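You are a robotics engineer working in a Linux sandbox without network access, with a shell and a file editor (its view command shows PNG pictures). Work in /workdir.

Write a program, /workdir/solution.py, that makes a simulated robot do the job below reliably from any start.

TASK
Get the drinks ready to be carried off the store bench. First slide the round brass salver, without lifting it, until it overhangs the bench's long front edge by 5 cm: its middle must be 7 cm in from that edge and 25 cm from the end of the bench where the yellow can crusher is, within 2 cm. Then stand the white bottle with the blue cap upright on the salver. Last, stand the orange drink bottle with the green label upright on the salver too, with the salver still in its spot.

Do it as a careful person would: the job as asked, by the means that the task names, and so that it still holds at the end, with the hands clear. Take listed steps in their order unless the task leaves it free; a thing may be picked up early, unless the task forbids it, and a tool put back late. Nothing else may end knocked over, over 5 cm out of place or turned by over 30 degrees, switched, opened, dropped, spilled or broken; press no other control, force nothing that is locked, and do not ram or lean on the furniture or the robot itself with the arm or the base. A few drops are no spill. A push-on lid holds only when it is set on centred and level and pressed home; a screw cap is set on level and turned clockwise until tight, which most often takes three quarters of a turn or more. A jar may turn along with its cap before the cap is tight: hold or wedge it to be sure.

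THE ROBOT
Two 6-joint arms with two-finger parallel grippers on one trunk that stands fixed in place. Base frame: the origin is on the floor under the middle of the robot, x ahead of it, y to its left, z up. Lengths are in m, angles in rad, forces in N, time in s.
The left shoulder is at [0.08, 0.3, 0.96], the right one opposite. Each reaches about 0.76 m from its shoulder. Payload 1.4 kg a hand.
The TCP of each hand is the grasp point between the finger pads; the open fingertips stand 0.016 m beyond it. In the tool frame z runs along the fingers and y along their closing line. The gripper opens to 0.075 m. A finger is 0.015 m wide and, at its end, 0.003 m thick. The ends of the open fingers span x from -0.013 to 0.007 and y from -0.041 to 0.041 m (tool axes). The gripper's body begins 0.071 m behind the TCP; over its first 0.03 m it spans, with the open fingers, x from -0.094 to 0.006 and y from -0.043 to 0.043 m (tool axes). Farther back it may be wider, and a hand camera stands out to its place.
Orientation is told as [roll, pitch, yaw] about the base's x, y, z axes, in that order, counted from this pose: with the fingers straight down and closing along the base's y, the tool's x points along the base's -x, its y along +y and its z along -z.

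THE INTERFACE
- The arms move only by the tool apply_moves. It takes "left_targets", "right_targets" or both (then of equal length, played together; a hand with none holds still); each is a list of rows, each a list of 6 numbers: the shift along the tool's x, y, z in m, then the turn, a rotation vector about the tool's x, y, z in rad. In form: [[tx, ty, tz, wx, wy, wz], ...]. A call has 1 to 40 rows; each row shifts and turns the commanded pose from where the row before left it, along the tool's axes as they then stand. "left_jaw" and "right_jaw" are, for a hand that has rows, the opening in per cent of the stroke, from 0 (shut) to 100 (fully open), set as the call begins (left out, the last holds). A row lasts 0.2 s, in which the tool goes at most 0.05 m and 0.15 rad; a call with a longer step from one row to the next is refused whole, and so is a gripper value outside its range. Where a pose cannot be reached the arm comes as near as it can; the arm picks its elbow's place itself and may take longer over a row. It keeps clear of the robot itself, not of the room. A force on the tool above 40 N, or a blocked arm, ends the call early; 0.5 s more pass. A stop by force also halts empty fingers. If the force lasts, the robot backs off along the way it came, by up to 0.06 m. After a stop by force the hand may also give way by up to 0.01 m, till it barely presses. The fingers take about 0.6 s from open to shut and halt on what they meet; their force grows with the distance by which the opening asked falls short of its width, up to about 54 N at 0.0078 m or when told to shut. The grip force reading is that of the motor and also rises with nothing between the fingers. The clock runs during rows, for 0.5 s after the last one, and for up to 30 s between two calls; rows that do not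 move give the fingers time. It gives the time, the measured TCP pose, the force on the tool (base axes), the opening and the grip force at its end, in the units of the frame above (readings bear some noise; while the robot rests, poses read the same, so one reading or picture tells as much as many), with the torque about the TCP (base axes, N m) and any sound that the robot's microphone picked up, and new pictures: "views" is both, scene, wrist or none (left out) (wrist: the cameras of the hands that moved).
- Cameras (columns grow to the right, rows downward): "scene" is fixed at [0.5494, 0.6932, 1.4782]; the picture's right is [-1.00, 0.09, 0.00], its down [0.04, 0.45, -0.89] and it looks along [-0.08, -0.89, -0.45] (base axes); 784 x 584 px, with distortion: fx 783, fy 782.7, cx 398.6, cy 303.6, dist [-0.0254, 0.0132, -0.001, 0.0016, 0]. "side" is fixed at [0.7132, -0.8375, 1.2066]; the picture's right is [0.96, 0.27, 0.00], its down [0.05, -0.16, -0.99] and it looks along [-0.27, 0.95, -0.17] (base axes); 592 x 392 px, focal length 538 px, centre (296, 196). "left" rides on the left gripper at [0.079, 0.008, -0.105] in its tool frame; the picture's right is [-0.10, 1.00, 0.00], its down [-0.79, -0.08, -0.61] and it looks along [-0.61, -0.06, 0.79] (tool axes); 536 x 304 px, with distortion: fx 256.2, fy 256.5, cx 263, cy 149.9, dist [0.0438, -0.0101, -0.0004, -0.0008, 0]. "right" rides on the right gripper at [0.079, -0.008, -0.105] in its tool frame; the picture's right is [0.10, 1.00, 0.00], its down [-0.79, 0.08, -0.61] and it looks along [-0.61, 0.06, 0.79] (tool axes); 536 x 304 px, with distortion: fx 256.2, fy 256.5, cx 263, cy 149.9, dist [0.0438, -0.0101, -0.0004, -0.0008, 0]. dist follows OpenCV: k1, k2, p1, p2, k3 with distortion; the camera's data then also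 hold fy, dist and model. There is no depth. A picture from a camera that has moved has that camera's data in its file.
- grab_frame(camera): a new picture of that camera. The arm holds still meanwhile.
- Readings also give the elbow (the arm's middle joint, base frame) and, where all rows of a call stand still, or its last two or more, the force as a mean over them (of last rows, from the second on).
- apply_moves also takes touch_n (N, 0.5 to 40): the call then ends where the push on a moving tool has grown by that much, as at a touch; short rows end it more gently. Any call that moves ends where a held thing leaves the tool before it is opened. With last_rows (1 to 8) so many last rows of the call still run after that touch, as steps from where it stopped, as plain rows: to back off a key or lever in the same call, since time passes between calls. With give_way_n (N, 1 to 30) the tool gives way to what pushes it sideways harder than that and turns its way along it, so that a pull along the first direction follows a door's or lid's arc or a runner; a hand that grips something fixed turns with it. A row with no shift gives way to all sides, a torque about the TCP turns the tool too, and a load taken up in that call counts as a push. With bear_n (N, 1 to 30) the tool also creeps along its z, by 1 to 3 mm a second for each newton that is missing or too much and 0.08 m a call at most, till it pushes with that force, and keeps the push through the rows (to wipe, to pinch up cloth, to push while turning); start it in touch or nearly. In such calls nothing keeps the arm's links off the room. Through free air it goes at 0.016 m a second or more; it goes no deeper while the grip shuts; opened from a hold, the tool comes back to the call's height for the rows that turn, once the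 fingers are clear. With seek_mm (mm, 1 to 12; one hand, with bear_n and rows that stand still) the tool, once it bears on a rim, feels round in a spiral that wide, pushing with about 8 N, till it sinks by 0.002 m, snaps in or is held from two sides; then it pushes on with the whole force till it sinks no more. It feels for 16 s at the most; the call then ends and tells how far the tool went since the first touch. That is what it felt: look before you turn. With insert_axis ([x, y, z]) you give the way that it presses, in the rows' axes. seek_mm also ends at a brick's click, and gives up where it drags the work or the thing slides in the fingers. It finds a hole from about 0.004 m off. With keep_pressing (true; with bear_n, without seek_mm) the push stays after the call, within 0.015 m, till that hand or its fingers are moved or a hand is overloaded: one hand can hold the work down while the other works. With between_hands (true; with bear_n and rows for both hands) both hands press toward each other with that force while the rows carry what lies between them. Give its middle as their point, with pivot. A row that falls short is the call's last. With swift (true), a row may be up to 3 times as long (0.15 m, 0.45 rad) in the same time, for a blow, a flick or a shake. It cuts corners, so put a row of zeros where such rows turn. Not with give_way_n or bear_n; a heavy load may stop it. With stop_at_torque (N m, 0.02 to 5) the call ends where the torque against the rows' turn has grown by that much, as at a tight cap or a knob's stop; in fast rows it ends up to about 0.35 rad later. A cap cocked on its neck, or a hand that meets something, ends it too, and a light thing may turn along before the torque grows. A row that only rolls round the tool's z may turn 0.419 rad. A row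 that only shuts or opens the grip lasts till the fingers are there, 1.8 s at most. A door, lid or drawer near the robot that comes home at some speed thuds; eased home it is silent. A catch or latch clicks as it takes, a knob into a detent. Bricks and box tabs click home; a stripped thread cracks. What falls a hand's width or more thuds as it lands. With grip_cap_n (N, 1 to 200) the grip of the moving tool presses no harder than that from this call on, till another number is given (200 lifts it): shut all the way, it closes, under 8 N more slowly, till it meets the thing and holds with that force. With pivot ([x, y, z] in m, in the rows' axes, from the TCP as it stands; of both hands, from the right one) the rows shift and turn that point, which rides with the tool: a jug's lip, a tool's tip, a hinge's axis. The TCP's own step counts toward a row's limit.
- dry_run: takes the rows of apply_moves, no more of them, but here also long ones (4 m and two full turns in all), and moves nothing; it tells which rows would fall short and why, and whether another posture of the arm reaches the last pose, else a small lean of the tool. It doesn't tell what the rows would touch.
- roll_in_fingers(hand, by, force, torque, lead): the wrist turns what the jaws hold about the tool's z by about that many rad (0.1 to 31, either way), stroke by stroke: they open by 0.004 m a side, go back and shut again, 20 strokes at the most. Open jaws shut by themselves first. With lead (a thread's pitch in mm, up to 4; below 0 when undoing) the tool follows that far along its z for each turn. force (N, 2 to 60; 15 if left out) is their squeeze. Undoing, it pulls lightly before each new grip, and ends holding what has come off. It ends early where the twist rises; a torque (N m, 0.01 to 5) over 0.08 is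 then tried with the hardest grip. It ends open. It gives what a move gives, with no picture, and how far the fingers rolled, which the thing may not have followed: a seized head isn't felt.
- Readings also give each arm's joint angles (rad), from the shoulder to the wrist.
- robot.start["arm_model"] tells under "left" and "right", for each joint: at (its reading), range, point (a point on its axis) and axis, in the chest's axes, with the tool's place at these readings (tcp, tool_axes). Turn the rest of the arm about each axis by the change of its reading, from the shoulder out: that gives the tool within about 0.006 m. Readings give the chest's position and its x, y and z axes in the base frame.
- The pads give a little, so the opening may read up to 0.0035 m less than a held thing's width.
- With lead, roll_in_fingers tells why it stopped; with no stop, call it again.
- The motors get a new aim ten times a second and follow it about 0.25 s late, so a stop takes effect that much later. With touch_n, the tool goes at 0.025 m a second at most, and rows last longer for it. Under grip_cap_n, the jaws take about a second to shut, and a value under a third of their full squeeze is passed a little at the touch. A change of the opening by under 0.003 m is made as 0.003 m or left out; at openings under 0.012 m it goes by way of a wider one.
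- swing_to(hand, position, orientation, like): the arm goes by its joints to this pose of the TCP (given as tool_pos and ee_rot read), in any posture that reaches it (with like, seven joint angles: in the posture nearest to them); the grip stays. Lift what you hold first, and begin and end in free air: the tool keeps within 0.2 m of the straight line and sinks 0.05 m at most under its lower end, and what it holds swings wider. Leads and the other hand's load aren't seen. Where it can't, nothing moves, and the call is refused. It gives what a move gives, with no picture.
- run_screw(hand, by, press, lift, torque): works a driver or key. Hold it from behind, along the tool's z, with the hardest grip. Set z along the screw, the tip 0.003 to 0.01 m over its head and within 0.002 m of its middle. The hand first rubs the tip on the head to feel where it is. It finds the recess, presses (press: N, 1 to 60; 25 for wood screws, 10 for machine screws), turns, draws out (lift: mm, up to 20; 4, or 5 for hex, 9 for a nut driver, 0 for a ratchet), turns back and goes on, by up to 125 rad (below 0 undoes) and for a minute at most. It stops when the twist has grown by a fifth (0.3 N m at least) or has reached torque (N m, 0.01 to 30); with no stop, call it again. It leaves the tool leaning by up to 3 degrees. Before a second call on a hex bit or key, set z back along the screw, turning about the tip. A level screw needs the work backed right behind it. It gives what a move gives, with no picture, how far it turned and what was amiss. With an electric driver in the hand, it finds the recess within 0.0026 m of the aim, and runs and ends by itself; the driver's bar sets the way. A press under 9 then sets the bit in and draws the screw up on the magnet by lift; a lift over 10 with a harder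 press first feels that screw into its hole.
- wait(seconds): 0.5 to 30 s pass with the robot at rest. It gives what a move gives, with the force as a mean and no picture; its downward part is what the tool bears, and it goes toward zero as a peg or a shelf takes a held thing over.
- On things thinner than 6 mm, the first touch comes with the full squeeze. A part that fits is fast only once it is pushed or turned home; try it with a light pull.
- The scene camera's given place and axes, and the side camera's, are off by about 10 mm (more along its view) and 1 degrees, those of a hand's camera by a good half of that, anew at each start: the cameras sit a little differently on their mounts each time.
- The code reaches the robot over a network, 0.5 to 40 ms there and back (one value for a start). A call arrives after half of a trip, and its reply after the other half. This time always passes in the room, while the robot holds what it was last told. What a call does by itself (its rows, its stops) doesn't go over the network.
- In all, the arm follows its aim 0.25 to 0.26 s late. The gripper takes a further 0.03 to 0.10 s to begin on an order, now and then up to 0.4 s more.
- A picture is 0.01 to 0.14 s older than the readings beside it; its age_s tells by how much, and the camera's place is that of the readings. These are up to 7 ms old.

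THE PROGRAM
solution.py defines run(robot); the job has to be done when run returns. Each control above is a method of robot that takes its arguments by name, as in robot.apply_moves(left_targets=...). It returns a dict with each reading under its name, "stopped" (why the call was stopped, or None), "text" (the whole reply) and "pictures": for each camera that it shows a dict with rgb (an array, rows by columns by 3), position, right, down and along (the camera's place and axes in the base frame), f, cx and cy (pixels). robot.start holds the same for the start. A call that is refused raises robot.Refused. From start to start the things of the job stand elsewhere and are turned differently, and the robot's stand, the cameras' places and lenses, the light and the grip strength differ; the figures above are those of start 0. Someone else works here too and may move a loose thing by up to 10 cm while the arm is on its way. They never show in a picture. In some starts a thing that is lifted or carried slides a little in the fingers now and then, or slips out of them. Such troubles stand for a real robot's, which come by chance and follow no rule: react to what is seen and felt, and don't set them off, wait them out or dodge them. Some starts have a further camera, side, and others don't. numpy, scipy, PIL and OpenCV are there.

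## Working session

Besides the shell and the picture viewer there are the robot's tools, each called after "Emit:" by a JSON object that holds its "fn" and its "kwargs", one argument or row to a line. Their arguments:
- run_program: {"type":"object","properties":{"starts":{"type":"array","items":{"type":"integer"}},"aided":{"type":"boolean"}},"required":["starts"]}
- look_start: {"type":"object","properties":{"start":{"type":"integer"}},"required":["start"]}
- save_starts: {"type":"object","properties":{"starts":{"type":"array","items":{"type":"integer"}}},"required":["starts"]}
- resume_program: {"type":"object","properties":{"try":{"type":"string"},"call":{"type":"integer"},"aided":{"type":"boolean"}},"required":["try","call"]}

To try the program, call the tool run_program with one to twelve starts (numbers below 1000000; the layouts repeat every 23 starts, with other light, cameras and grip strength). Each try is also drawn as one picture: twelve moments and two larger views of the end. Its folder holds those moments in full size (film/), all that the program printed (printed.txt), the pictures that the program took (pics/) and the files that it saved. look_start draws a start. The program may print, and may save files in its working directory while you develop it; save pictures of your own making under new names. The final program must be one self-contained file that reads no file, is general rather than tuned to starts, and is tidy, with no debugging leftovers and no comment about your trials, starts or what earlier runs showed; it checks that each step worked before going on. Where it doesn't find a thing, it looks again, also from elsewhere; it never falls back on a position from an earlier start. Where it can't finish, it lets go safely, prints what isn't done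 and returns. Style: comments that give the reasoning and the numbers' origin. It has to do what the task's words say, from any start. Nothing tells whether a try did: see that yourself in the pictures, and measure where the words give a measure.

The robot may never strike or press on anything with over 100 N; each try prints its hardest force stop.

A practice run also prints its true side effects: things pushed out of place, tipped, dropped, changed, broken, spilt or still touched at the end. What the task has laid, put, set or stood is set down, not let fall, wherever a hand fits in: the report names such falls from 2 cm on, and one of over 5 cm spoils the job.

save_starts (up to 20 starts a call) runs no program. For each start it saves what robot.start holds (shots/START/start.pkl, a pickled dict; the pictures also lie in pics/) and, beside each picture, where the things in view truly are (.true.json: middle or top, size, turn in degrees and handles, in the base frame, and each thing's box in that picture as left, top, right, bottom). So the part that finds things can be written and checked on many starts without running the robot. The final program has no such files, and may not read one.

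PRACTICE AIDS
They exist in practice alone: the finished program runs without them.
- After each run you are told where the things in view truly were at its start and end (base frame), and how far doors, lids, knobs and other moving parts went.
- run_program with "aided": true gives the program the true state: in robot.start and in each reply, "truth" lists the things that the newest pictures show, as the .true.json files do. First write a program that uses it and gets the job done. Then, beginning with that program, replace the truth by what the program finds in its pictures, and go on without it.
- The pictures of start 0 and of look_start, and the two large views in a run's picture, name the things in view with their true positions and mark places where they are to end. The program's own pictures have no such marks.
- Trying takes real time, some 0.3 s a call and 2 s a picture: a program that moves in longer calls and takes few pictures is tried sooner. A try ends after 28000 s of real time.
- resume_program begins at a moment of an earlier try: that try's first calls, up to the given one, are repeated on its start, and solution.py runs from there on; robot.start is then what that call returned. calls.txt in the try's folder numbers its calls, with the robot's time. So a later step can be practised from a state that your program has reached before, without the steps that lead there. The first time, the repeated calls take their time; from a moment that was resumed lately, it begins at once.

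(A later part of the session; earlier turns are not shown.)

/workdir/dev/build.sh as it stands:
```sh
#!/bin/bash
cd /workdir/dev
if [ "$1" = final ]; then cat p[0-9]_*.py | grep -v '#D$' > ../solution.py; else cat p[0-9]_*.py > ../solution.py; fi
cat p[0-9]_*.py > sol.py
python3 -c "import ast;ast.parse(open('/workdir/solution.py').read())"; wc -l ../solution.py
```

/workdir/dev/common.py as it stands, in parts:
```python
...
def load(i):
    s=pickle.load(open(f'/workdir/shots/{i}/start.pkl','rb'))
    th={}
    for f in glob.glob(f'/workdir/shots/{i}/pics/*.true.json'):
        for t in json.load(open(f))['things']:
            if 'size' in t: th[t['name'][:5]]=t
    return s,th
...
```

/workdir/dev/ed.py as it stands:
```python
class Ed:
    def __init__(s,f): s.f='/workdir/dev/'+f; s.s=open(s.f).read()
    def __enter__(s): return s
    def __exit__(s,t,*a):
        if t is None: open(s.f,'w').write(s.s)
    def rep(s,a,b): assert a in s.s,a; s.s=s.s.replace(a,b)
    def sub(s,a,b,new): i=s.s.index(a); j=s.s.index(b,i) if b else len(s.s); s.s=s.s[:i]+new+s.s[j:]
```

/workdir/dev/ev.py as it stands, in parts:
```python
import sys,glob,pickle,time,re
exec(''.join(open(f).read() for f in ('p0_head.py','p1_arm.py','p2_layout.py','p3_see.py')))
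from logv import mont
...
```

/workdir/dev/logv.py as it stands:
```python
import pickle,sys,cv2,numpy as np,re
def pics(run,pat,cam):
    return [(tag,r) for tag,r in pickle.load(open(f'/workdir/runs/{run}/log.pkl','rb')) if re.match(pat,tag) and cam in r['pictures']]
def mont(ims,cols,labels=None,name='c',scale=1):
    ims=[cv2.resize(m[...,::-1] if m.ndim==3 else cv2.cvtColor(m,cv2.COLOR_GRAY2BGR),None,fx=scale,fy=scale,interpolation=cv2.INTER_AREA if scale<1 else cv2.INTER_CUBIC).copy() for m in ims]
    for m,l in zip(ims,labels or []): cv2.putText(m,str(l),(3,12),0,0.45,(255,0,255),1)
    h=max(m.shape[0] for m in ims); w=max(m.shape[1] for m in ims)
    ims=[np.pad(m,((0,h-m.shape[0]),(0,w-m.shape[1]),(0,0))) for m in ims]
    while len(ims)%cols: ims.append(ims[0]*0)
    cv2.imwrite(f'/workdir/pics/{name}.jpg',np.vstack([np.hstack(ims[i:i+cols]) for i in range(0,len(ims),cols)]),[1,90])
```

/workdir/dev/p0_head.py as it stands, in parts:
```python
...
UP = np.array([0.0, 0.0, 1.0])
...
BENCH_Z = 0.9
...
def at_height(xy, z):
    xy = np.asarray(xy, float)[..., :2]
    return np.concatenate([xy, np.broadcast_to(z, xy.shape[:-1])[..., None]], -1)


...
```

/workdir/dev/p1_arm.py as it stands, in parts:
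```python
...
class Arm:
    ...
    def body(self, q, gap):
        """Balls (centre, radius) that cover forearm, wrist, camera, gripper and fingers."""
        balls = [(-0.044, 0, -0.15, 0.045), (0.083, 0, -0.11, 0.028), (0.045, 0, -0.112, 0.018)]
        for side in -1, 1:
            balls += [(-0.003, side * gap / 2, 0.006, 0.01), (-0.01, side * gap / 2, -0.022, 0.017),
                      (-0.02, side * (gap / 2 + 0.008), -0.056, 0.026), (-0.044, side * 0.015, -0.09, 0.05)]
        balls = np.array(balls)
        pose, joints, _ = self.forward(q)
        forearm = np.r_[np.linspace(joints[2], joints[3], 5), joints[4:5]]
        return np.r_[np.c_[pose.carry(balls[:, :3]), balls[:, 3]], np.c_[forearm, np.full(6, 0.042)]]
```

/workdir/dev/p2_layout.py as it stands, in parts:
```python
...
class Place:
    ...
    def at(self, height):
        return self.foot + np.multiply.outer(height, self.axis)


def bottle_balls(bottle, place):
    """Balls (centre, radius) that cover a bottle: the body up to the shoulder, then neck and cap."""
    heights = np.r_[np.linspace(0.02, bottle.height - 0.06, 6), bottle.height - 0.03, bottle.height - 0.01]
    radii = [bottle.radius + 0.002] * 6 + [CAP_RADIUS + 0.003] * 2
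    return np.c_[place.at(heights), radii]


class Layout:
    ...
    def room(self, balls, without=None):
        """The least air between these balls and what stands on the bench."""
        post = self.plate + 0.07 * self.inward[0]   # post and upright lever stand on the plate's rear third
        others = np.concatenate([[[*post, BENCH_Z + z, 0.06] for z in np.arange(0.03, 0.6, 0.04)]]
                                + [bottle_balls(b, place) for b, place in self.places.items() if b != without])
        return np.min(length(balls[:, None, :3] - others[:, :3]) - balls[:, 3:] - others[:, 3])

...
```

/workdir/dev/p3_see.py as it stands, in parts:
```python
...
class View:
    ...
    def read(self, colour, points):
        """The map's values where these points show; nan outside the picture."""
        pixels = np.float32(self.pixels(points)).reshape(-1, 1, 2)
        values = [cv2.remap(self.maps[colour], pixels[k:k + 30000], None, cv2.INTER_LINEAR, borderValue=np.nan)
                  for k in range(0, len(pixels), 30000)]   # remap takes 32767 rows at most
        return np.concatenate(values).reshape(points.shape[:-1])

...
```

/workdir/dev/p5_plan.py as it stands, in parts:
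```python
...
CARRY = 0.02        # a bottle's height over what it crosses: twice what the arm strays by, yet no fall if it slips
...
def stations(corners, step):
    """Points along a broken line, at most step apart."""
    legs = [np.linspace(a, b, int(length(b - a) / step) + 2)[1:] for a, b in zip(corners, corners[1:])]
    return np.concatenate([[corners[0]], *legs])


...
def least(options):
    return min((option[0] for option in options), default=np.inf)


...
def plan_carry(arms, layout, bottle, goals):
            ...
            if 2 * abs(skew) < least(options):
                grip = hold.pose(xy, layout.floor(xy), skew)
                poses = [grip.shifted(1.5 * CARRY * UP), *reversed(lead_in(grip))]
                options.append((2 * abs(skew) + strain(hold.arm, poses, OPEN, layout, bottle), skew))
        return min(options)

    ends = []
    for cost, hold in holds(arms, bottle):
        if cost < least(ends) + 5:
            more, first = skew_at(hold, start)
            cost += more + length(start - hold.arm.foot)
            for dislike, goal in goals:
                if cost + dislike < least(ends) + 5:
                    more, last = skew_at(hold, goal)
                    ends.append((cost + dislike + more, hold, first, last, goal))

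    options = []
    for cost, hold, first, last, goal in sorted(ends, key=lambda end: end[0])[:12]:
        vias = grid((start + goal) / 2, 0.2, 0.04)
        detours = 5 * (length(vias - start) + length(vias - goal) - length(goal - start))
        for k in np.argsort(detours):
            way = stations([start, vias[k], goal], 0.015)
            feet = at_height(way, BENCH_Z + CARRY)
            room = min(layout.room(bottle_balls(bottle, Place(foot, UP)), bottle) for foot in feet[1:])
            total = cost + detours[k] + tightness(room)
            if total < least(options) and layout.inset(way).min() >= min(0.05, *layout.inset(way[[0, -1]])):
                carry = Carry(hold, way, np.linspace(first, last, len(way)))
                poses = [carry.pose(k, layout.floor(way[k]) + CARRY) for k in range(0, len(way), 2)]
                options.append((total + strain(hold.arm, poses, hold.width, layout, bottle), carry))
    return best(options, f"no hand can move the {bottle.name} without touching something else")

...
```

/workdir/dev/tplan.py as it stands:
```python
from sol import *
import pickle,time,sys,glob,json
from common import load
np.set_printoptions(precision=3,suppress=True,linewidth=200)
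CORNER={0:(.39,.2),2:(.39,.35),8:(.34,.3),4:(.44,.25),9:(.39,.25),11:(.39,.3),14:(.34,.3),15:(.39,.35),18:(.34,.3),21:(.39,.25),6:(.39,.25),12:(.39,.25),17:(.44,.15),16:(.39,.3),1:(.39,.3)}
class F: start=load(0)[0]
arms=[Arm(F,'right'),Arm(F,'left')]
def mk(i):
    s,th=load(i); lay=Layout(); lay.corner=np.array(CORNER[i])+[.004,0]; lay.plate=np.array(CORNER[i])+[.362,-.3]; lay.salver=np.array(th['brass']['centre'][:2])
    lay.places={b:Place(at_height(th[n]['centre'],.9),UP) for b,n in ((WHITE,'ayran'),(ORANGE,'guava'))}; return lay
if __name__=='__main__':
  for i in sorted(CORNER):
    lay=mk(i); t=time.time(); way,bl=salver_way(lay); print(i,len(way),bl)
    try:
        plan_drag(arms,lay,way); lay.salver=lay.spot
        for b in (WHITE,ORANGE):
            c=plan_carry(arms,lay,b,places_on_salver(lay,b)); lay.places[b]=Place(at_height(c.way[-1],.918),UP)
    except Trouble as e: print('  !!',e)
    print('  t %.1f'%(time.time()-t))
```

```bash
cd /workdir/dev && python3 - <<'E'
from ed import Ed
with Ed('p1_arm.py') as e:
    e.rep('''[(-0.003, side * gap / 2, 0.006, 0.01), (-0.01, side * gap / 2, -0.022, 0.017),
                      (-0.02, side * (gap / 2 + 0.008), -0.056, 0.026), (-0.044, side * 0.015, -0.09, 0.05)]''','''[(-0.003, side * (gap / 2 - 0.004), 0.006, 0.01), (-0.01, side * (gap / 2 - 0.002), -0.022, 0.017),
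                      (-0.02, side * (gap / 2 + 0.004), -0.056, 0.026), (-0.044, side * 0.015, -0.09, 0.05)]''')
with Ed('p5_plan.py') as e:
    e.rep('''            way = stations([start, vias[k], goal], 0.015)
''','''            if cost + detours[k] >= least(options):
                break
            way = stations([start, vias[k], goal], 0.015)
''')
    e.sub("            feet = at_height(way, BENCH_Z + CARRY)","            total =","            room = layout.room(bottle_balls(bottle, Place(at_height(way[1:, None], BENCH_Z + CARRY), UP)), bottle)\n")
    e.rep("ends, key=lambda end: end[0])[:12]","ends, key=lambda end: end[0])[:8]")
    e.rep("if cost + dislike < least(ends) + 5:","if cost + dislike < least(ends) + 2:"); e.rep("if cost < least(ends) + 5:","if cost < least(ends) + 2:")
with Ed('p2_layout.py') as e:
    e.rep("    return np.c_[place.at(heights), radii]","    centres = place.at(heights).reshape(-1, 3)\n    return np.c_[centres, np.resize(radii, len(centres))]")
    e.rep("that cover a bottle: the body","that cover a bottle at one place or many: the body")
E
./build.sh; time python3 tplan.py | grep -A4 -E "^(8|4) "
cat > sumr.py <<'E'
import sys,glob,re
for d in sorted(glob.glob(f'/workdir/runs/{sys.argv[1]}_*'),key=lambda d:int(d.split('start')[1])):
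    t=open(d+'/log.txt').read(); o=[]
    for l in t.split('\n'):
        if l.startswith('SURVEY'): o.append('('+','.join(re.findall(r'-?\d+',l.split('off')[1].split(']')[0]))+')')
        elif 'plan cost' in l: w=l.split(); o.append(f"{w[3][0].upper()}{w[5]}"+{'0':'d','0.095':'W','0.11':'O','0.152':'Wn','0.172':'On'}.get(w[7],w[7]))
        elif l.startswith('  gap'): o.append('g%.0f'%(1000*float(l.split()[1])))
        elif l.startswith(('  leg','   end')): o.append('z'+re.findall(r'-?\d+',l.split('[')[1])[2])
        elif 'miss' in l: o.append('.')
        elif 'noband' in l: o.append('NB')
        elif 'sank' in l: o.append('s'+l.split()[1])
        elif 'survey:' in l: o.append('RESURVEY')
        elif 'slip:' in l: o.append('<'+l.strip()+'>')
        elif l.startswith('While'): o.append('!!')
    print(d.split('start')[1],' '.join(o).replace(' .','.'))
E
```

```text
1138 ../solution.py
4 2 None
  plan cost 1.9 right dip 49 h 0 [0. 0.] [ 0.523 -0.136  0.479  0.     0.479  0.   ]
  plan cost 0.5 left dip 24 h 0.095 [0. 0.] [ 0.53   0.216  0.522  0.084  0.514 -0.048]
  plan cost 5.8 left dip 13 h 0.11 [  0. -30.] [0.736 0.077 0.624 0.088 0.514 0.048]
  t 2.3
--
8 2 None
  plan cost 1.4 right dip 49 h 0 [0. 0.] [ 0.464 -0.154  0.414  0.05   0.414  0.05 ]
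  plan cost 5.3 left dip 24 h 0.095 [30.  0.] [0.593 0.193 0.504 0.098 0.414 0.002]
  plan cost 1.6 left dip 24 h 0.11 [  0. -30.] [0.618 0.275 0.516 0.186 0.414 0.098]
  t 3.6
real	0m32.929s
user	0m32.873s
sys	0m0.148s
```

Emit:
{"fn": "run_program", "kwargs": {
  "starts": [0,2,4,8,11,12,16,35]
}}

```text
start 0: the program ran to its end; ended at 506 s after 386 calls; force stops 0; side effects: none; picture: runs/011_start0/film.png
truly, at the start (base frame, m): brass salver middle [0.514, -0.256, 0.909], turned 177.0 degrees; ayran bottle middle [0.515, 0.15, 0.985], turned -146.0 degrees; guava drink bottle middle [0.741, 0.045, 0.995], turned 37.0 degrees
truly, at the end (base frame, m): brass salver middle [0.467, -0.051, 0.909], turned -169.0 degrees; ayran bottle middle [0.515, 0.15, 0.985], turned -146.0 degrees; guava drink bottle middle [0.741, 0.045, 0.995], turned 37.0 degrees
truly, parts that move: can crusher lever turns from 0 (shut) to 88 (open) degrees: -0 at the start, -0 to -0 on the way, -0 at the end
While standing the white bottle on the salver, the white bottle's cap is not where it was seen.
While standing the white bottle on the salver, the white bottle's cap is not where it was seen.
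While standing the white bottle on the salver, the white bottle's cap is not where it was seen.
While standing the white bottle on the salver, the white bottle's cap is not where it was seen.
While standing the white bottle on the salver, the white bottle's cap is not where it was seen.
While standing the white bottle on the salver, the white bottle's cap is not where it was seen.
While standing the white bottle on the salver, the white bottle's cap is not where it was seen.
While standing the white bottle on the salver, the white bottle's cap is not where it was seen.
While standing the white bottle on the salver, the white bottle's cap is not where it was seen.
While standing the white bottle on the salver, the white bottle's cap is not where it was seen.
While standing the white bottle on the salver, the white bottle's cap is not where it was seen.
While standing the white bottle on the salver, the white bottle's cap is not where it was seen.
While standing the white bottle on the salver, the white bottle's cap is not where it was seen.
While standing the white bottle on the salver, the white bottle's cap is not where it was seen.
While standing the white bottle on the salver, the white bottle's cap is not where it was seen.
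While standing the white bottle on the salver, the white bottle's cap is not where it was seen.
While standing the white bottle on the salver, the white bottle's cap is not where it was seen.
Not done: too many attempts

start 2: the program ran to its end; ended at 489 s after 372 calls; force stops 0; side effects: none; picture: runs/011_start2/film.png
truly, at the start (base frame, m): brass salver middle [0.503, 0.053, 0.909], turned 174.0 degrees; ayran bottle middle [0.471, 0.28, 0.985], turned 125.0 degrees; guava drink bottle middle [0.775, 0.263, 0.995], turned 73.0 degrees; two-unit coin middle [0.52, -0.67, 0.901], turned 90.0 degrees; store bench door 2 middle [0.433, -0.44, 0.483], turned to 0.0 degrees (shut 0.0, open 88.0)
truly, at the end (base frame, m): brass salver middle [0.467, 0.101, 0.909], turned 176.0 degrees; ayran bottle middle [0.471, 0.28, 0.985], turned 125.0 degrees; guava drink bottle middle [0.775, 0.263, 0.995], turned 73.0 degrees
truly, parts that move: store bench door 2 turns from 0 (shut) to 88 (open) degrees: 0 at the start, 0 to 0 on the way, 0 at the end; can crusher lever turns from 0 (shut) to 88 (open) degrees: -0 at the start, -0 to -0 on the way, -0 at the end
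While standing the white bottle on the salver, the white bottle's cap is not where it was seen.
While standing the white bottle on the salver, the white bottle's cap is not where it was seen.
While standing the white bottle on the salver, the white bottle's cap is not where it was seen.
While standing the white bottle on the salver, the white bottle's cap is not where it was seen.
While standing the white bottle on the salver, the white bottle's cap is not where it was seen.
While standing the white bottle on the salver, the white bottle's cap is not where it was seen.
While standing the white bottle on the salver, the white bottle's cap is not where it was seen.
While standing the white bottle on the salver, the white bottle's cap is not where it was seen.
While standing the white bottle on the salver, the white bottle's cap is not where it was seen.
While standing the white bottle on the salver, the white bottle's cap is not where it was seen.
While standing the white bottle on the salver, the white bottle's cap is not where it was seen.
While standing the white bottle on the salver, the white bottle's cap is not where it was seen.
While standing the white bottle on the salver, the white bottle's cap is not where it was seen.
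While standing the white bottle on the salver, the white bottle's cap is not where it was seen.
While standing the white bottle on the salver, the white bottle's cap is not where it was seen.
While standing the white bottle on the salver, the white bottle's cap is not where it was seen.
While standing the white bottle on the salver, the white bottle's cap is not where it was seen.
While standing the white bottle on the salver, the white bottle's cap is not where it was seen.
While standing the white bottle on the salver, the white bottle's cap is not where it was seen.
Not done: too many attempts

start 4: the program ran to its end; ended at 492 s after 372 calls; force stops 0; side effects: none; picture: runs/011_start4/film.png
truly, at the start (base frame, m): brass salver middle [0.558, -0.136, 0.909], turned 11.0 degrees; ayran bottle middle [0.53, 0.216, 0.985], turned 6.0 degrees; guava drink bottle middle [0.736, 0.077, 0.995], turned -9.0 degrees
truly, at the end (base frame, m): brass salver middle [0.519, -0.003, 0.909], turned 8.0 degrees; ayran bottle middle [0.53, 0.216, 0.985], turned 6.0 degrees; guava drink bottle middle [0.736, 0.077, 0.995], turned -9.0 degrees
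truly, parts that move: can crusher lever turns from 0 (shut) to 88 (open) degrees: -0 at the start, -0 to -0 on the way, -0 at the end
While standing the white bottle on the salver, the white bottle's cap is not where it was seen.
While standing the white bottle on the salver, the white bottle's cap is not where it was seen.
While standing the white bottle on the salver, the white bottle's cap is not where it was seen.
While standing the white bottle on the salver, the white bottle's cap is not where it was seen.
While standing the white bottle on the salver, the white bottle's cap is not where it was seen.
While standing the white bottle on the salver, the white bottle's cap is not where it was seen.
While standing the white bottle on the salver, the white bottle's cap is not where it was seen.
While standing the white bottle on the salver, the white bottle's cap is not where it was seen.
While standing the white bottle on the salver, the white bottle's cap is not where it was seen.
While standing the white bottle on the salver, the white bottle's cap is not where it was seen.
While standing the white bottle on the salver, the white bottle's cap is not where it was seen.
While standing the white bottle on the salver, the white bottle's cap is not where it was seen.
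While standing the white bottle on the salver, the white bottle's cap is not where it was seen.
While standing the white bottle on the salver, the white bottle's cap is not where it was seen.
While standing the white bottle on the salver, the white bottle's cap is not where it was seen.
While standing the white bottle on the salver, the white bottle's cap is not where it was seen.
While standing the white bottle on the salver, the white bottle's cap is not where it was seen.
While standing the white bottle on the salver, the white bottle's cap is not where it was seen.
While standing the white bottle on the salver, the white bottle's cap is not where it was seen.
Not done: too many attempts

start 8: the program ran to its end; ended at 566 s after 379 calls; force stops 0; side effects: none; picture: runs/011_start8/film.png
truly, at the start (base frame, m): brass salver middle [0.464, -0.154, 0.909], turned -94.0 degrees; ayran bottle middle [0.593, 0.193, 0.985], turned -16.0 degrees; guava drink bottle middle [0.618, 0.275, 0.995], turned 1.0 degrees
truly, at the end (base frame, m): brass salver middle [0.418, 0.052, 0.909], turned -89.0 degrees; ayran bottle middle [0.593, 0.193, 0.985], turned -16.0 degrees; guava drink bottle middle [0.618, 0.275, 0.995], turned 1.0 degrees
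truly, parts that move: can crusher lever turns from 0 (shut) to 88 (open) degrees: -0 at the start, -0 to -0 on the way, -0 at the end
While sliding the salver to its spot, the salver has been moved.
While standing the white bottle on the salver, the white bottle's cap is not where it was seen.
While standing the white bottle on the salver, the white bottle's cap is not where it was seen.
While standing the white bottle on the salver, the white bottle's cap is not where it was seen.
While standing the white bottle on the salver, the white bottle's cap is not where it was seen.
While standing the white bottle on the salver, the white bottle's cap is not where it was seen.
While standing the white bottle on the salver, the white bottle's cap is not where it was seen.
While standing the white bottle on the salver, the white bottle's cap is not where it was seen.
While standing the white bottle on the salver, the white bottle's cap is not where it was seen.
While standing the white bottle on the salver, the white bottle's cap is not where it was seen.
While standing the white bottle on the salver, the white bottle's cap is not where it was seen.
While standing the white bottle on the salver, the white bottle's cap is not where it was seen.
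While standing the white bottle on the salver, the white bottle's cap is not where it was seen.
While standing the white bottle on the salver, the white bottle's cap is not where it was seen.
While standing the white bottle on the salver, the white bottle's cap is not where it was seen.
While standing the white bottle on the salver, the white bottle's cap is not where it was seen.
While standing the white bottle on the salver, the white bottle's cap is not where it was seen.
While standing the white bottle on the salver, the white bottle's cap is not where it was seen.
Not done: too many attempts

start 11: the program ran to its end; ended at 500 s after 373 calls; force stops 0; side effects: none; picture: runs/011_start11/film.png
truly, at the start (base frame, m): brass salver middle [0.506, -0.162, 0.909], turned -180.0 degrees; ayran bottle middle [0.644, 0.277, 0.985], turned 89.0 degrees; guava drink bottle middle [0.63, 0.135, 0.995], turned -24.0 degrees
truly, at the end (base frame, m): brass salver middle [0.465, 0.048, 0.909], turned 172.0 degrees; ayran bottle middle [0.644, 0.277, 0.985], turned 89.0 degrees; guava drink bottle middle [0.63, 0.135, 0.995], turned -24.0 degrees
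truly, parts that move: can crusher lever turns from 0 (shut) to 88 (open) degrees: -0 at the start, -0 to -0 on the way, -0 at the end
While standing the white bottle on the salver, the white bottle's cap is not where it was seen.
While standing the white bottle on the salver, the white bottle's cap is not where it was seen.
While standing the white bottle on the salver, the white bottle's cap is not where it was seen.
While standing the white bottle on the salver, the white bottle's cap is not where it was seen.
While standing the white bottle on the salver, the white bottle's cap is not where it was seen.
While standing the white bottle on the salver, the white bottle's cap is not where it was seen.
While standing the white bottle on the salver, the white bottle's cap is not where it was seen.
While standing the white bottle on the salver, the white bottle's cap is not where it was seen.
While standing the white bottle on the salver, the white bottle's cap is not where it was seen.
While standing the white bottle on the salver, the white bottle's cap is not where it was seen.
While standing the white bottle on the salver, the white bottle's cap is not where it was seen.
While standing the white bottle on the salver, the white bottle's cap is not where it was seen.
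While standing the white bottle on the salver, the white bottle's cap is not where it was seen.
While standing the white bottle on the salver, the white bottle's cap is not where it was seen.
While standing the white bottle on the salver, the white bottle's cap is not where it was seen.
While standing the white bottle on the salver, the white bottle's cap is not where it was seen.
While standing the white bottle on the salver, the white bottle's cap is not where it was seen.
While standing the white bottle on the salver, the white bottle's cap is not where it was seen.
Not done: too many attempts

start 12: the program ran to its end; ended at 495 s after 373 calls; force stops 0; side effects: none; picture: runs/011_start12/film.png
truly, at the start (base frame, m): brass salver middle [0.516, -0.204, 0.909], turned -168.0 degrees; ayran bottle middle [0.509, 0.2, 0.985], turned -68.0 degrees; guava drink bottle middle [0.743, 0.218, 0.995], turned 98.0 degrees
truly, at the end (base frame, m): brass salver middle [0.467, 0.002, 0.909], turned 162.0 degrees; ayran bottle middle [0.509, 0.2, 0.985], turned -68.0 degrees; guava drink bottle middle [0.743, 0.218, 0.995], turned 98.0 degrees
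truly, parts that move: can crusher lever turns from 0 (shut) to 88 (open) degrees: -0 at the start, -0 to -0 on the way, -0 at the end; coin counter crank turns from 0 (shut) to 360 (open) degrees: -0 at the start, -0 to -0 on the way, -0 at the end
While sliding the salver to its spot, the salver has been moved.
While standing the white bottle on the salver, the white bottle's cap is not where it was seen.
While standing the white bottle on the salver, the white bottle's cap is not where it was seen.
While standing the white bottle on the salver, the white bottle's cap is not where it was seen.
While standing the white bottle on the salver, the white bottle's cap is not where it was seen.
While standing the white bottle on the salver, the white bottle's cap is not where it was seen.
While standing the white bottle on the salver, the white bottle's cap is not where it was seen.
While standing the white bottle on the salver, the white bottle's cap is not where it was seen.
While standing the white bottle on the salver, the white bottle's cap is not where it was seen.
While standing the white bottle on the salver, the white bottle's cap is not where it was seen.
While standing the white bottle on the salver, the white bottle's cap is not where it was seen.
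While standing the white bottle on the salver, the white bottle's cap is not where it was seen.
While standing the white bottle on the salver, the white bottle's cap is not where it was seen.
While standing the white bottle on the salver, the white bottle's cap is not where it was seen.
While standing the white bottle on the salver, the white bottle's cap is not where it was seen.
While standing the white bottle on the salver, the white bottle's cap is not where it was seen.
While standing the white bottle on the salver, the white bottle's cap is not where it was seen.
While standing the white bottle on the salver, the white bottle's cap is not where it was seen.
Not done: too many attempts

start 16: the program ran to its end; ended at 500 s after 379 calls; force stops 0; side effects: none; picture: runs/011_start16/film.png
truly, at the start (base frame, m): brass salver middle [0.5, -0.083, 0.909], turned 90.0 degrees; ayran bottle middle [0.493, 0.25, 0.985], turned 152.0 degrees; guava drink bottle middle [0.61, 0.231, 0.995], turned -133.0 degrees
truly, at the end (base frame, m): brass salver middle [0.462, 0.051, 0.909], turned 84.0 degrees; ayran bottle middle [0.493, 0.25, 0.985], turned 152.0 degrees; guava drink bottle middle [0.61, 0.231, 0.995], turned -133.0 degrees
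truly, parts that move: can crusher lever turns from 0 (shut) to 88 (open) degrees: -0 at the start, -0 to -0 on the way, -0 at the end
While standing the white bottle on the salver, the white bottle's cap is not where it was seen.
While standing the white bottle on the salver, the white bottle's cap is not where it was seen.
While standing the white bottle on the salver, the white bottle's cap is not where it was seen.
While standing the white bottle on the salver, the white bottle's cap is not where it was seen.
While standing the white bottle on the salver, the white bottle's cap is not where it was seen.
While standing the white bottle on the salver, the white bottle's cap is not where it was seen.
While standing the white bottle on the salver, the white bottle's cap is not where it was seen.
While standing the white bottle on the salver, the white bottle's cap is not where it was seen.
While standing the white bottle on the salver, the white bottle's cap is not where it was seen.
While standing the white bottle on the salver, the white bottle's cap is not where it was seen.
While standing the white bottle on the salver, the white bottle's cap is not where it was seen.
While standing the white bottle on the salver, the white bottle's cap is not where it was seen.
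While standing the white bottle on the salver, the white bottle's cap is not where it was seen.
While standing the white bottle on the salver, the white bottle's cap is not where it was seen.
While standing the white bottle on the salver, the white bottle's cap is not where it was seen.
While standing the white bottle on the salver, the white bottle's cap is not where it was seen.
While standing the white bottle on the salver, the white bottle's cap is not where it was seen.
While standing the white bottle on the salver, the white bottle's cap is not where it was seen.
Not done: too many attempts

start 35: the program ran to its end; ended at 515 s after 370 calls; force stops 0; side effects: none; picture: runs/011_start35/film.png
truly, at the start (base frame, m): brass salver middle [0.516, -0.204, 0.909], turned -168.0 degrees; ayran bottle middle [0.509, 0.2, 0.985], turned -68.0 degrees; guava drink bottle middle [0.743, 0.218, 0.995], turned 98.0 degrees
truly, at the end (base frame, m): brass salver middle [0.469, 0.002, 0.909], turned -150.0 degrees; ayran bottle middle [0.509, 0.2, 0.985], turned -68.0 degrees; guava drink bottle middle [0.743, 0.218, 0.995], turned 98.0 degrees
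truly, parts that move: can crusher lever turns from 0 (shut) to 88 (open) degrees: -0 at the start, -0 to -0 on the way, -0 at the end
While standing the white bottle on the salver, the white bottle's cap is not where it was seen.
While standing the white bottle on the salver, the white bottle's cap is not where it was seen.
While standing the white bottle on the salver, the white bottle's cap is not where it was seen.
While standing the white bottle on the salver, the white bottle's cap is not where it was seen.
While standing the white bottle on the salver, the white bottle's cap is not where it was seen.
While standing the white bottle on the salver, the white bottle's cap is not where it was seen.
While standing the white bottle on the salver, the white bottle's cap is not where it was seen.
While standing the white bottle on the salver, the white bottle's cap is not where it was seen.
While standing the white bottle on the salver, the white bottle's cap is not where it was seen.
While standing the white bottle on the salver, the white bottle's cap is not where it was seen.
While standing the white bottle on the salver, the white bottle's cap is not where it was seen.
While standing the white bottle on the salver, the white bottle's cap is not where it was seen.
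While standing the white bottle on the salver, the white bottle's cap is not where it was seen.
While standing the white bottle on the salver, the white bottle's cap is not where it was seen.
While standing the white bottle on the salver, the white bottle's cap is not where it was seen.
While standing the white bottle on the salver, the white bottle's cap is not where it was seen.
Not done: too many attempts
```

```bash
cd /workdir/dev && cat > pv.py <<'E'
import json,glob,cv2,numpy as np
from logv import mont
def pic(f):
    p=json.load(open(f[:-4]+'.json')); p['rgb']=cv2.imread(f)[...,::-1].copy(); return p
def files(run,cam=''): return sorted(glob.glob(f'/workdir/runs/{run}/pics/*{cam}.png'))
def close(run,cam='left'): return [f for f in files(run,cam)[1:] if json.load(open(f[:-4]+'.json'))['position'][2]<1.2]
E
for s in 0 4 11; do grep -E -m7 "cap |miss" ../runs/011_start$s/log.txt | cut -c1-70; done; python3 - <<'E'
from pv import *
mont([pic(f)['rgb'] for r in ('011_start0','011_start4') for f in close(r)[:3]],3,scale=0.8)
E
```

```text
  cap [ 1. -7. -7.] noband 0.96
  cap [ 2. -3.  2.] lean 0.8 0.82
    miss [-4. -5.  1.]
  cap [-1.  1. -0.] lean -0.1 0.82
    miss [ 4.  2. -2.]
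  cap [14. -3.  7.] lean 3.6 0.24
While standing the white bottle on the salver, the white bottle's cap 
  cap [0. 7. 5.] noband 0.95
  cap [-1. -2.  1.] lean -0.2 0.77
    miss [-1. -1. -1.]
  cap [-1. -3. -7.] noband 0.35
While standing the white bottle on the salver, the white bottle's cap 
  cap [-6.  7.  4.] noband 0.94
  cap [ 2. -1.  1.] lean -0.4 0.76
  cap [7. 3. 2.] noband 0.96
  cap [4. 3. 2.] lean 2.0 0.83
    miss [-5.  1.  4.]
  cap [ 4. -2.  2.] lean 4.6 0.32
While standing the white bottle on the salver, the white bottle's cap 
  cap [7. 5. 2.] noband 0.96
  cap [ 4. -0.  2.] lean 2.6 0.84
```

View /workdir/pics/c.jpg

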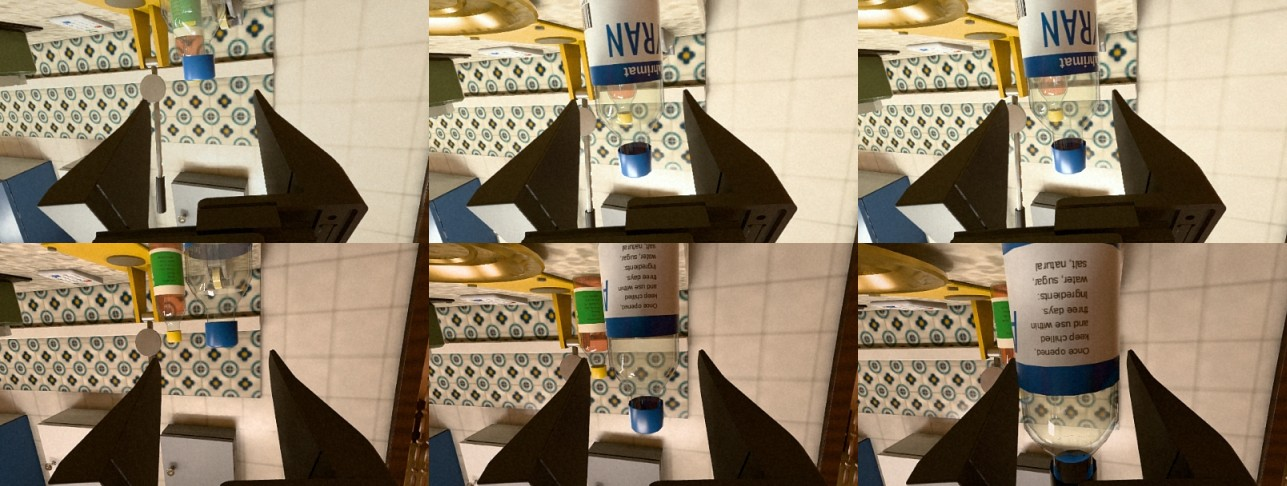

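```bash
cd /workdir/dev && cat build.sh && cat p0_head.py p1_arm.py p2_layout.py
```

```text
#!/bin/bash
cd /workdir/dev
if [ "$1" = final ]; then cat p[0-9]_*.py | grep -v '#D$' > ../solution.py; else cat p[0-9]_*.py > ../solution.py; fi
cat p[0-9]_*.py > sol.py
python3 -c "import ast;ast.parse(open('/workdir/solution.py').read())"; wc -l ../solution.py
"""Slides the brass salver to its spot on the bench and stands the two bottles on it.

The right hand drags the salver with its shut fingertips, the left hand carries the bottles by
their caps, and the hand that is idle lends its camera to the fixed one. All lengths are in m, in
the base frame unless a comment says otherwise.
"""
import functools
import itertools
from dataclasses import dataclass

import cv2
import numpy as np
from scipy.optimize import least_squares
from scipy.spatial.transform import Rotation

UP = np.array([0.0, 0.0, 1.0])
DEG = np.pi / 180

# Sizes of the furniture and of the things. Where they are is always taken from the pictures.
BENCH_Z = 0.9
SALVER_RADIUS, SALVER_HEIGHT = 0.1175, 0.018
PLATE_HALF, PLATE_HEIGHT, ANVIL_RADIUS = np.array([0.13, 0.0765]), 0.01, 0.039   # the can crusher's base
CAP_RADIUS, CAP_HEIGHT = 0.015, 0.021


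@dataclass(frozen=True)
class Bottle:
    name: str
    height: float
    radius: float
    weight: float   # N: the contents printed on the label, and some 25 g of plastic
    waist: float    # where it is held: just under the shoulder, and so above its centre of mass
    cap_colour: str
    band_colour: str
    band: tuple     # the heights between which the label has that colour all round

    @property
    def cap(self):
        """The height of the cap's middle."""
        return self.height - CAP_HEIGHT / 2

    @property
    def neck(self):
        """Where it is held if the waist is out of reach."""
        return self.height - 0.018


WHITE = Bottle("white bottle", 0.17, 0.0275, 2.8, 0.095, "blue", "blue", (0.0725, 0.0905))
ORANGE = Bottle("orange bottle", 0.19, 0.0285, 3.5, 0.11, "yellow", "green", (0.0215, 0.078))


class Trouble(Exception):
    """A step that cannot be finished; the message says why."""


class NoWay(Trouble):
    """No move was found that is in reach and keeps clear of the other things."""


def turn(vector):
    return cv2.Rodrigues(np.asarray(vector, float))[0]


def turn_between(a, b):
    """The rotation vector, in the base frame, that takes the axes a to the axes b."""
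    return Rotation.from_matrix(b @ a.T).as_rotvec()


def at_height(xy, z):
    xy = np.asarray(xy, float)[..., :2]
    return np.concatenate([xy, np.broadcast_to(z, xy.shape[:-1])[..., None]], -1)


def length(v):
    return np.linalg.norm(v, axis=-1)


def unit(v):
    return v / np.maximum(length(v), 1e-9)[..., None]


def dot(a, b):
    return np.sum(a * b, -1, keepdims=True)


def heading(angle):
    return np.stack([np.cos(angle), np.sin(angle)], -1)


def grid(centre, reach, step):
    """Points in a square, or a cube, about centre."""
    ticks = np.arange(-round(reach / step), round(reach / step) + 1) * step
    return centre + np.stack(np.meshgrid(*[ticks] * len(centre)), -1).reshape(-1, len(centre))


# ---------------------------------------------------------------------------------- the arms

OPEN = 0.075


@dataclass
class Pose:
    p: np.ndarray   # the TCP
    R: np.ndarray   # the tool's axes, as columns

    def shifted(self, by):
        return Pose(self.p + by, self.R)

    def backed(self, by):
        return self.shifted(-by * self.R[:, 2])

    def carry(self, points):
        """Points of the tool frame in the base frame."""
        return self.p + np.asarray(points) @ self.R.T

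    def line_to(self, end, step, turn_step=0.08):
        spin = turn_between(self.R, end.R)
        n = int(max(length(end.p - self.p) / step, length(spin) / turn_step)) + 1
        return [Pose(self.p + (end.p - self.p) * k / n, turn(spin * k / n) @ self.R) for k in range(1, n + 1)]


def pointing(azimuth, dip):
    """Tool axes with the fingers along this azimuth, dip below level, and a level closing line."""
    z = np.r_[heading(azimuth) * np.cos(dip), -np.sin(dip)]
    y = np.r_[heading(azimuth + np.pi / 2), 0.0]
    return np.c_[np.cross(y, z), y, z]


class Arm:
    JOINTS = [0, 1, 3, 4, 5, 6]   # the third of the seven readings is no joint on this arm
    # N m / rad, from each joint's lag against its torque: three strong motors and a soft wrist.
    STIFFNESS = np.array([80.0, 80.0, 80.0, 12.0, 12.0, 12.0])

    def __init__(self, robot, side):
        self.robot, self.side, self.reading = robot, side, robot.start
        model = robot.start["arm_model"][side]
        chest = Pose(np.array(robot.start["chest position"]), np.array(robot.start["chest axes"]).T)
        self.q0, self.range = (np.array(model[key])[self.JOINTS] for key in ("at", "range"))
        self.points = chest.carry(model["point"])[self.JOINTS]
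        self.axes = (np.array(model["axis"]) @ chest.R.T)[self.JOINTS]
        self.tool = Pose(chest.carry(model["tcp"]), chest.R @ np.array(model["tool_axes"]).T)
        self.foot = self.points[0, :2]
        self.load = np.zeros(3)   # the outer force on the tool that the commands allow for

    @property
    def pose(self):
        fingers_down = np.diag([-1.0, 1.0, -1.0])
        rotation = Rotation.from_euler("xyz", self.reading[self.side + "_ee_rot"]).as_matrix()
        return Pose(np.array(self.reading[self.side + "_tool_pos"]), rotation @ fingers_down)

    @property
    def q(self):
        return np.array(self.reading[self.side + "_joint angles"])[self.JOINTS]

    @property
    def gap(self):
        return self.reading[self.side + "_finger_gap"]

    def azimuth(self, point):
        return np.arctan2(point[1] - self.foot[1], point[0] - self.foot[0])

    def forward(self, q):
        """The tool's pose, the joints' places and the Jacobian at these joint angles."""
        R, t, points, axes = np.eye(3), np.zeros(3), [], []
        for point, axis, angle in zip(self.points, self.axes, q - self.q0):
            points.append(R @ point + t)
            axes.append(R @ axis)
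            R = R @ turn(axis * angle)
            t = points[-1] - R @ point
        pose, points, axes = Pose(R @ self.tool.p + t, R @ self.tool.R), np.array(points), np.array(axes)
        return pose, points, np.c_[np.cross(axes, pose.p - points), axes].T

    def solve(self, pose, q=None):
        """Joint angles nearest to reaching the pose, and whether they do reach it."""
        q = self.q0 if q is None else q
        weights = np.array([1, 1, 1, 0.2, 0.2, 0.2])   # a turn counts at about the hand's length
        for _ in range(25):
            now, _, jacobian = self.forward(q)
            error = weights * np.r_[pose.p - now.p, cv2.Rodrigues(pose.R @ now.R.T)[0].ravel()]
            if length(error) < 5e-4:
                return q, True
            jacobian = weights[:, None] * jacobian
            step = np.linalg.solve(jacobian.T @ jacobian + 1e-4 * np.eye(6), jacobian.T @ error)
            q = np.clip(q + step / max(1, 2.5 * np.abs(step).max()), *self.range.T)
            q[2] = max(q[2], 0.36)   # the elbow is stretched at 0.24: stay on the elbow-up side of it
        return q, False

    def aim_for(self, pose, load, q):
        """The command under which the soft joints come to rest at pose while load acts on the tool."""
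        free, _, jacobian = self.forward(q)
        braced = self.forward(q - jacobian[:3].T @ load / self.STIFFNESS)[0]
        return Pose(pose.p + braced.p - free.p, braced.R @ free.R.T @ pose.R)

    def send(self, rows, gap=None, **options):
        options[self.side + "_targets"] = np.asarray(rows, float).tolist()
        if gap is not None:
            options[self.side + "_jaw"] = float(100 * gap / OPEN)
        self.reading = self.robot.apply_moves(**options)
        if self.reading["stopped"]:
            self.load = np.zeros(3)   # a stop makes the measured pose the commanded one
            raise Trouble(f"the {self.side} arm was stopped: {self.reading['stopped']}")

    def follow(self, poses, load=None):
        """Goes through the poses, one a row, while the load changes evenly. The rows count from where
        the tool really is, so that what it trails its command by is made up."""
        loads = np.linspace(self.load, self.load if load is None else load, len(poses) + 1)[1:]
        rows, q = [], self.q
        last = self.aim_for(self.pose, self.load, q)
        for pose, self.load in zip(poses, loads):
            if self.load.any():
                q = self.solve(pose, q)[0]
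                pose = self.aim_for(pose, self.load, q)
            for aim in last.line_to(pose, 0.048, 0.145):
                rows.append(np.r_[(aim.p - last.p) @ last.R, turn_between(last.R, aim.R) @ last.R])
                last = aim
        for k in range(0, len(rows), 40):
            self.send(rows[k:k + 40])

    def go(self, pose, step=0.015, load=None):
        self.follow(self.pose.line_to(pose, step), load)

    def settle(self, pose, within=0.003):
        """Works off what the joints' friction has left of a move."""
        for _ in range(2):
            if length(pose.p - self.pose.p) > within or length(turn_between(pose.R, self.pose.R)) > 2 * DEG:
                self.go(pose, 0.008)

    def bear(self, load):
        """Takes up or gives up a load over a second, without moving the tool."""
        self.follow([self.pose] * 5, np.asarray(load, float))

    def jaw(self, gap, force=200):
        self.send(np.zeros((2, 6)), gap, grip_cap_n=force)

    def sweep(self, poses, last=None):
        """Goes through the poses, and on to the joint angles last, on a way that is straight in the
        joints, so that all of it is in reach."""
        way, q = [], self.q
        for end in [self.solve(pose)[0] for pose in poses] + ([] if last is None else [np.array(last)]):
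            n = int(np.max(np.abs(end - q) / [0.06, 0.07, 0.09, 0.11, 0.11, 0.11])) + 1
            way += [self.forward(between)[0] for between in np.linspace(q, end, n + 1)[1:]]
            q = end
        self.follow(way)

    def body(self, q, gap):
        """Balls (centre, radius) that cover forearm, wrist, camera, gripper and fingers."""
        balls = [(-0.044, 0, -0.15, 0.045), (0.083, 0, -0.11, 0.028), (0.045, 0, -0.112, 0.018)]
        for side in -1, 1:
            balls += [(-0.003, side * (gap / 2 - 0.004), 0.006, 0.01), (-0.01, side * (gap / 2 - 0.002), -0.022, 0.017),
                      (-0.02, side * (gap / 2 + 0.004), -0.056, 0.026), (-0.044, side * 0.015, -0.09, 0.05)]
        balls = np.array(balls)
        pose, joints, _ = self.forward(q)
        forearm = np.r_[np.linspace(joints[2], joints[3], 5), joints[4:5]]
        return np.r_[np.c_[pose.carry(balls[:, :3]), balls[:, 3]], np.c_[forearm, np.full(6, 0.042)]]


# ---------------------------------------------------------------------------------- what is where

@dataclass
class Place:
    foot: np.ndarray   # the middle of a bottle's bottom
    axis: np.ndarray   # from there toward its cap

    @property
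    def upright(self):
        return self.axis[2] > 0.9

    def at(self, height):
        return self.foot + np.multiply.outer(height, self.axis)


def bottle_balls(bottle, place):
    """Balls (centre, radius) that cover a bottle at one place or many: the body up to the shoulder, then neck and cap."""
    heights = np.r_[np.linspace(0.02, bottle.height - 0.06, 6), bottle.height - 0.03, bottle.height - 0.01]
    radii = [bottle.radius + 0.002] * 6 + [CAP_RADIUS + 0.003] * 2
    centres = place.at(heights).reshape(-1, 3)
    return np.c_[centres, np.resize(radii, len(centres))]


class Layout:
    """The bench and the things on it, as last seen."""

    def __init__(self):
        self.corner = None    # where the front edge meets the end with the can crusher
        self.yaw = 0.0        # the heading from the front edge straight into the bench
        self.plate = None
        self.salver = None
        self.places = {}

    @property
    def inward(self):
        """Unit vectors away from the front edge and away from the end."""
        return heading(np.array([self.yaw, self.yaw - np.pi / 2]))

    @property
    def spot(self):
        """The task's place for the salver's middle."""
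        return self.corner + np.array([0.07, 0.25]) @ self.inward

    def inset(self, xy):
        """How far inside the bench's top these points are."""
        return np.min((xy - self.corner) @ self.inward.T, -1)

    def off_salver(self, xy):
        return length(xy - self.salver) - SALVER_RADIUS

    def off_plate(self, xy):
        beyond = np.abs((xy - self.plate) @ self.inward.T) - PLATE_HALF
        return length(np.maximum(beyond, 0)) + np.minimum(beyond.max(-1), 0)

    def floor(self, xy, radius=0.0):
        """The height of what a disc of this radius would stand on."""
        return BENCH_Z + np.maximum(PLATE_HEIGHT * (self.off_plate(xy) < radius),
                                    SALVER_HEIGHT * (self.off_salver(xy) < radius))

    def level(self, xy, radius):
        """Whether a disc of this radius would stand with all of its bottom on one thing."""
        top = self.floor(xy, radius)
        return (top == self.floor(xy, -radius)) & ((self.inset(xy) > radius) | (top > BENCH_Z))

    def room(self, balls, without=None):
        """The least air between these balls and what stands on the bench."""
        post = self.plate + 0.07 * self.inward[0]   # post and upright lever stand on the plate's rear third
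        others = np.concatenate([[[*post, BENCH_Z + z, 0.06] for z in np.arange(0.03, 0.6, 0.04)]]
                                + [bottle_balls(b, place) for b, place in self.places.items() if b != without])
        return np.min(length(balls[:, None, :3] - others[:, :3]) - balls[:, 3:] - others[:, 3])

    def headroom(self, balls):
        """The least air between these balls and the bench, the salver or the plate."""
        xy, z = balls[:, :2], balls[:, 2] - BENCH_Z
        slabs = (-self.inset(xy), 0.0), (self.off_salver(xy), SALVER_HEIGHT), (self.off_plate(xy), PLATE_HEIGHT)
        return np.min([np.hypot(np.maximum(beside, 0), np.maximum(z - top, 0)) for beside, top in slabs] - balls[:, 3])

    def served(self, bottle):
        """Whether the bottle stands on the salver, inside the rim, which is 2 cm wide."""
        place = self.places[bottle]
        return place.upright and self.off_salver(place.foot[:2]) < -0.02 - bottle.radius
```

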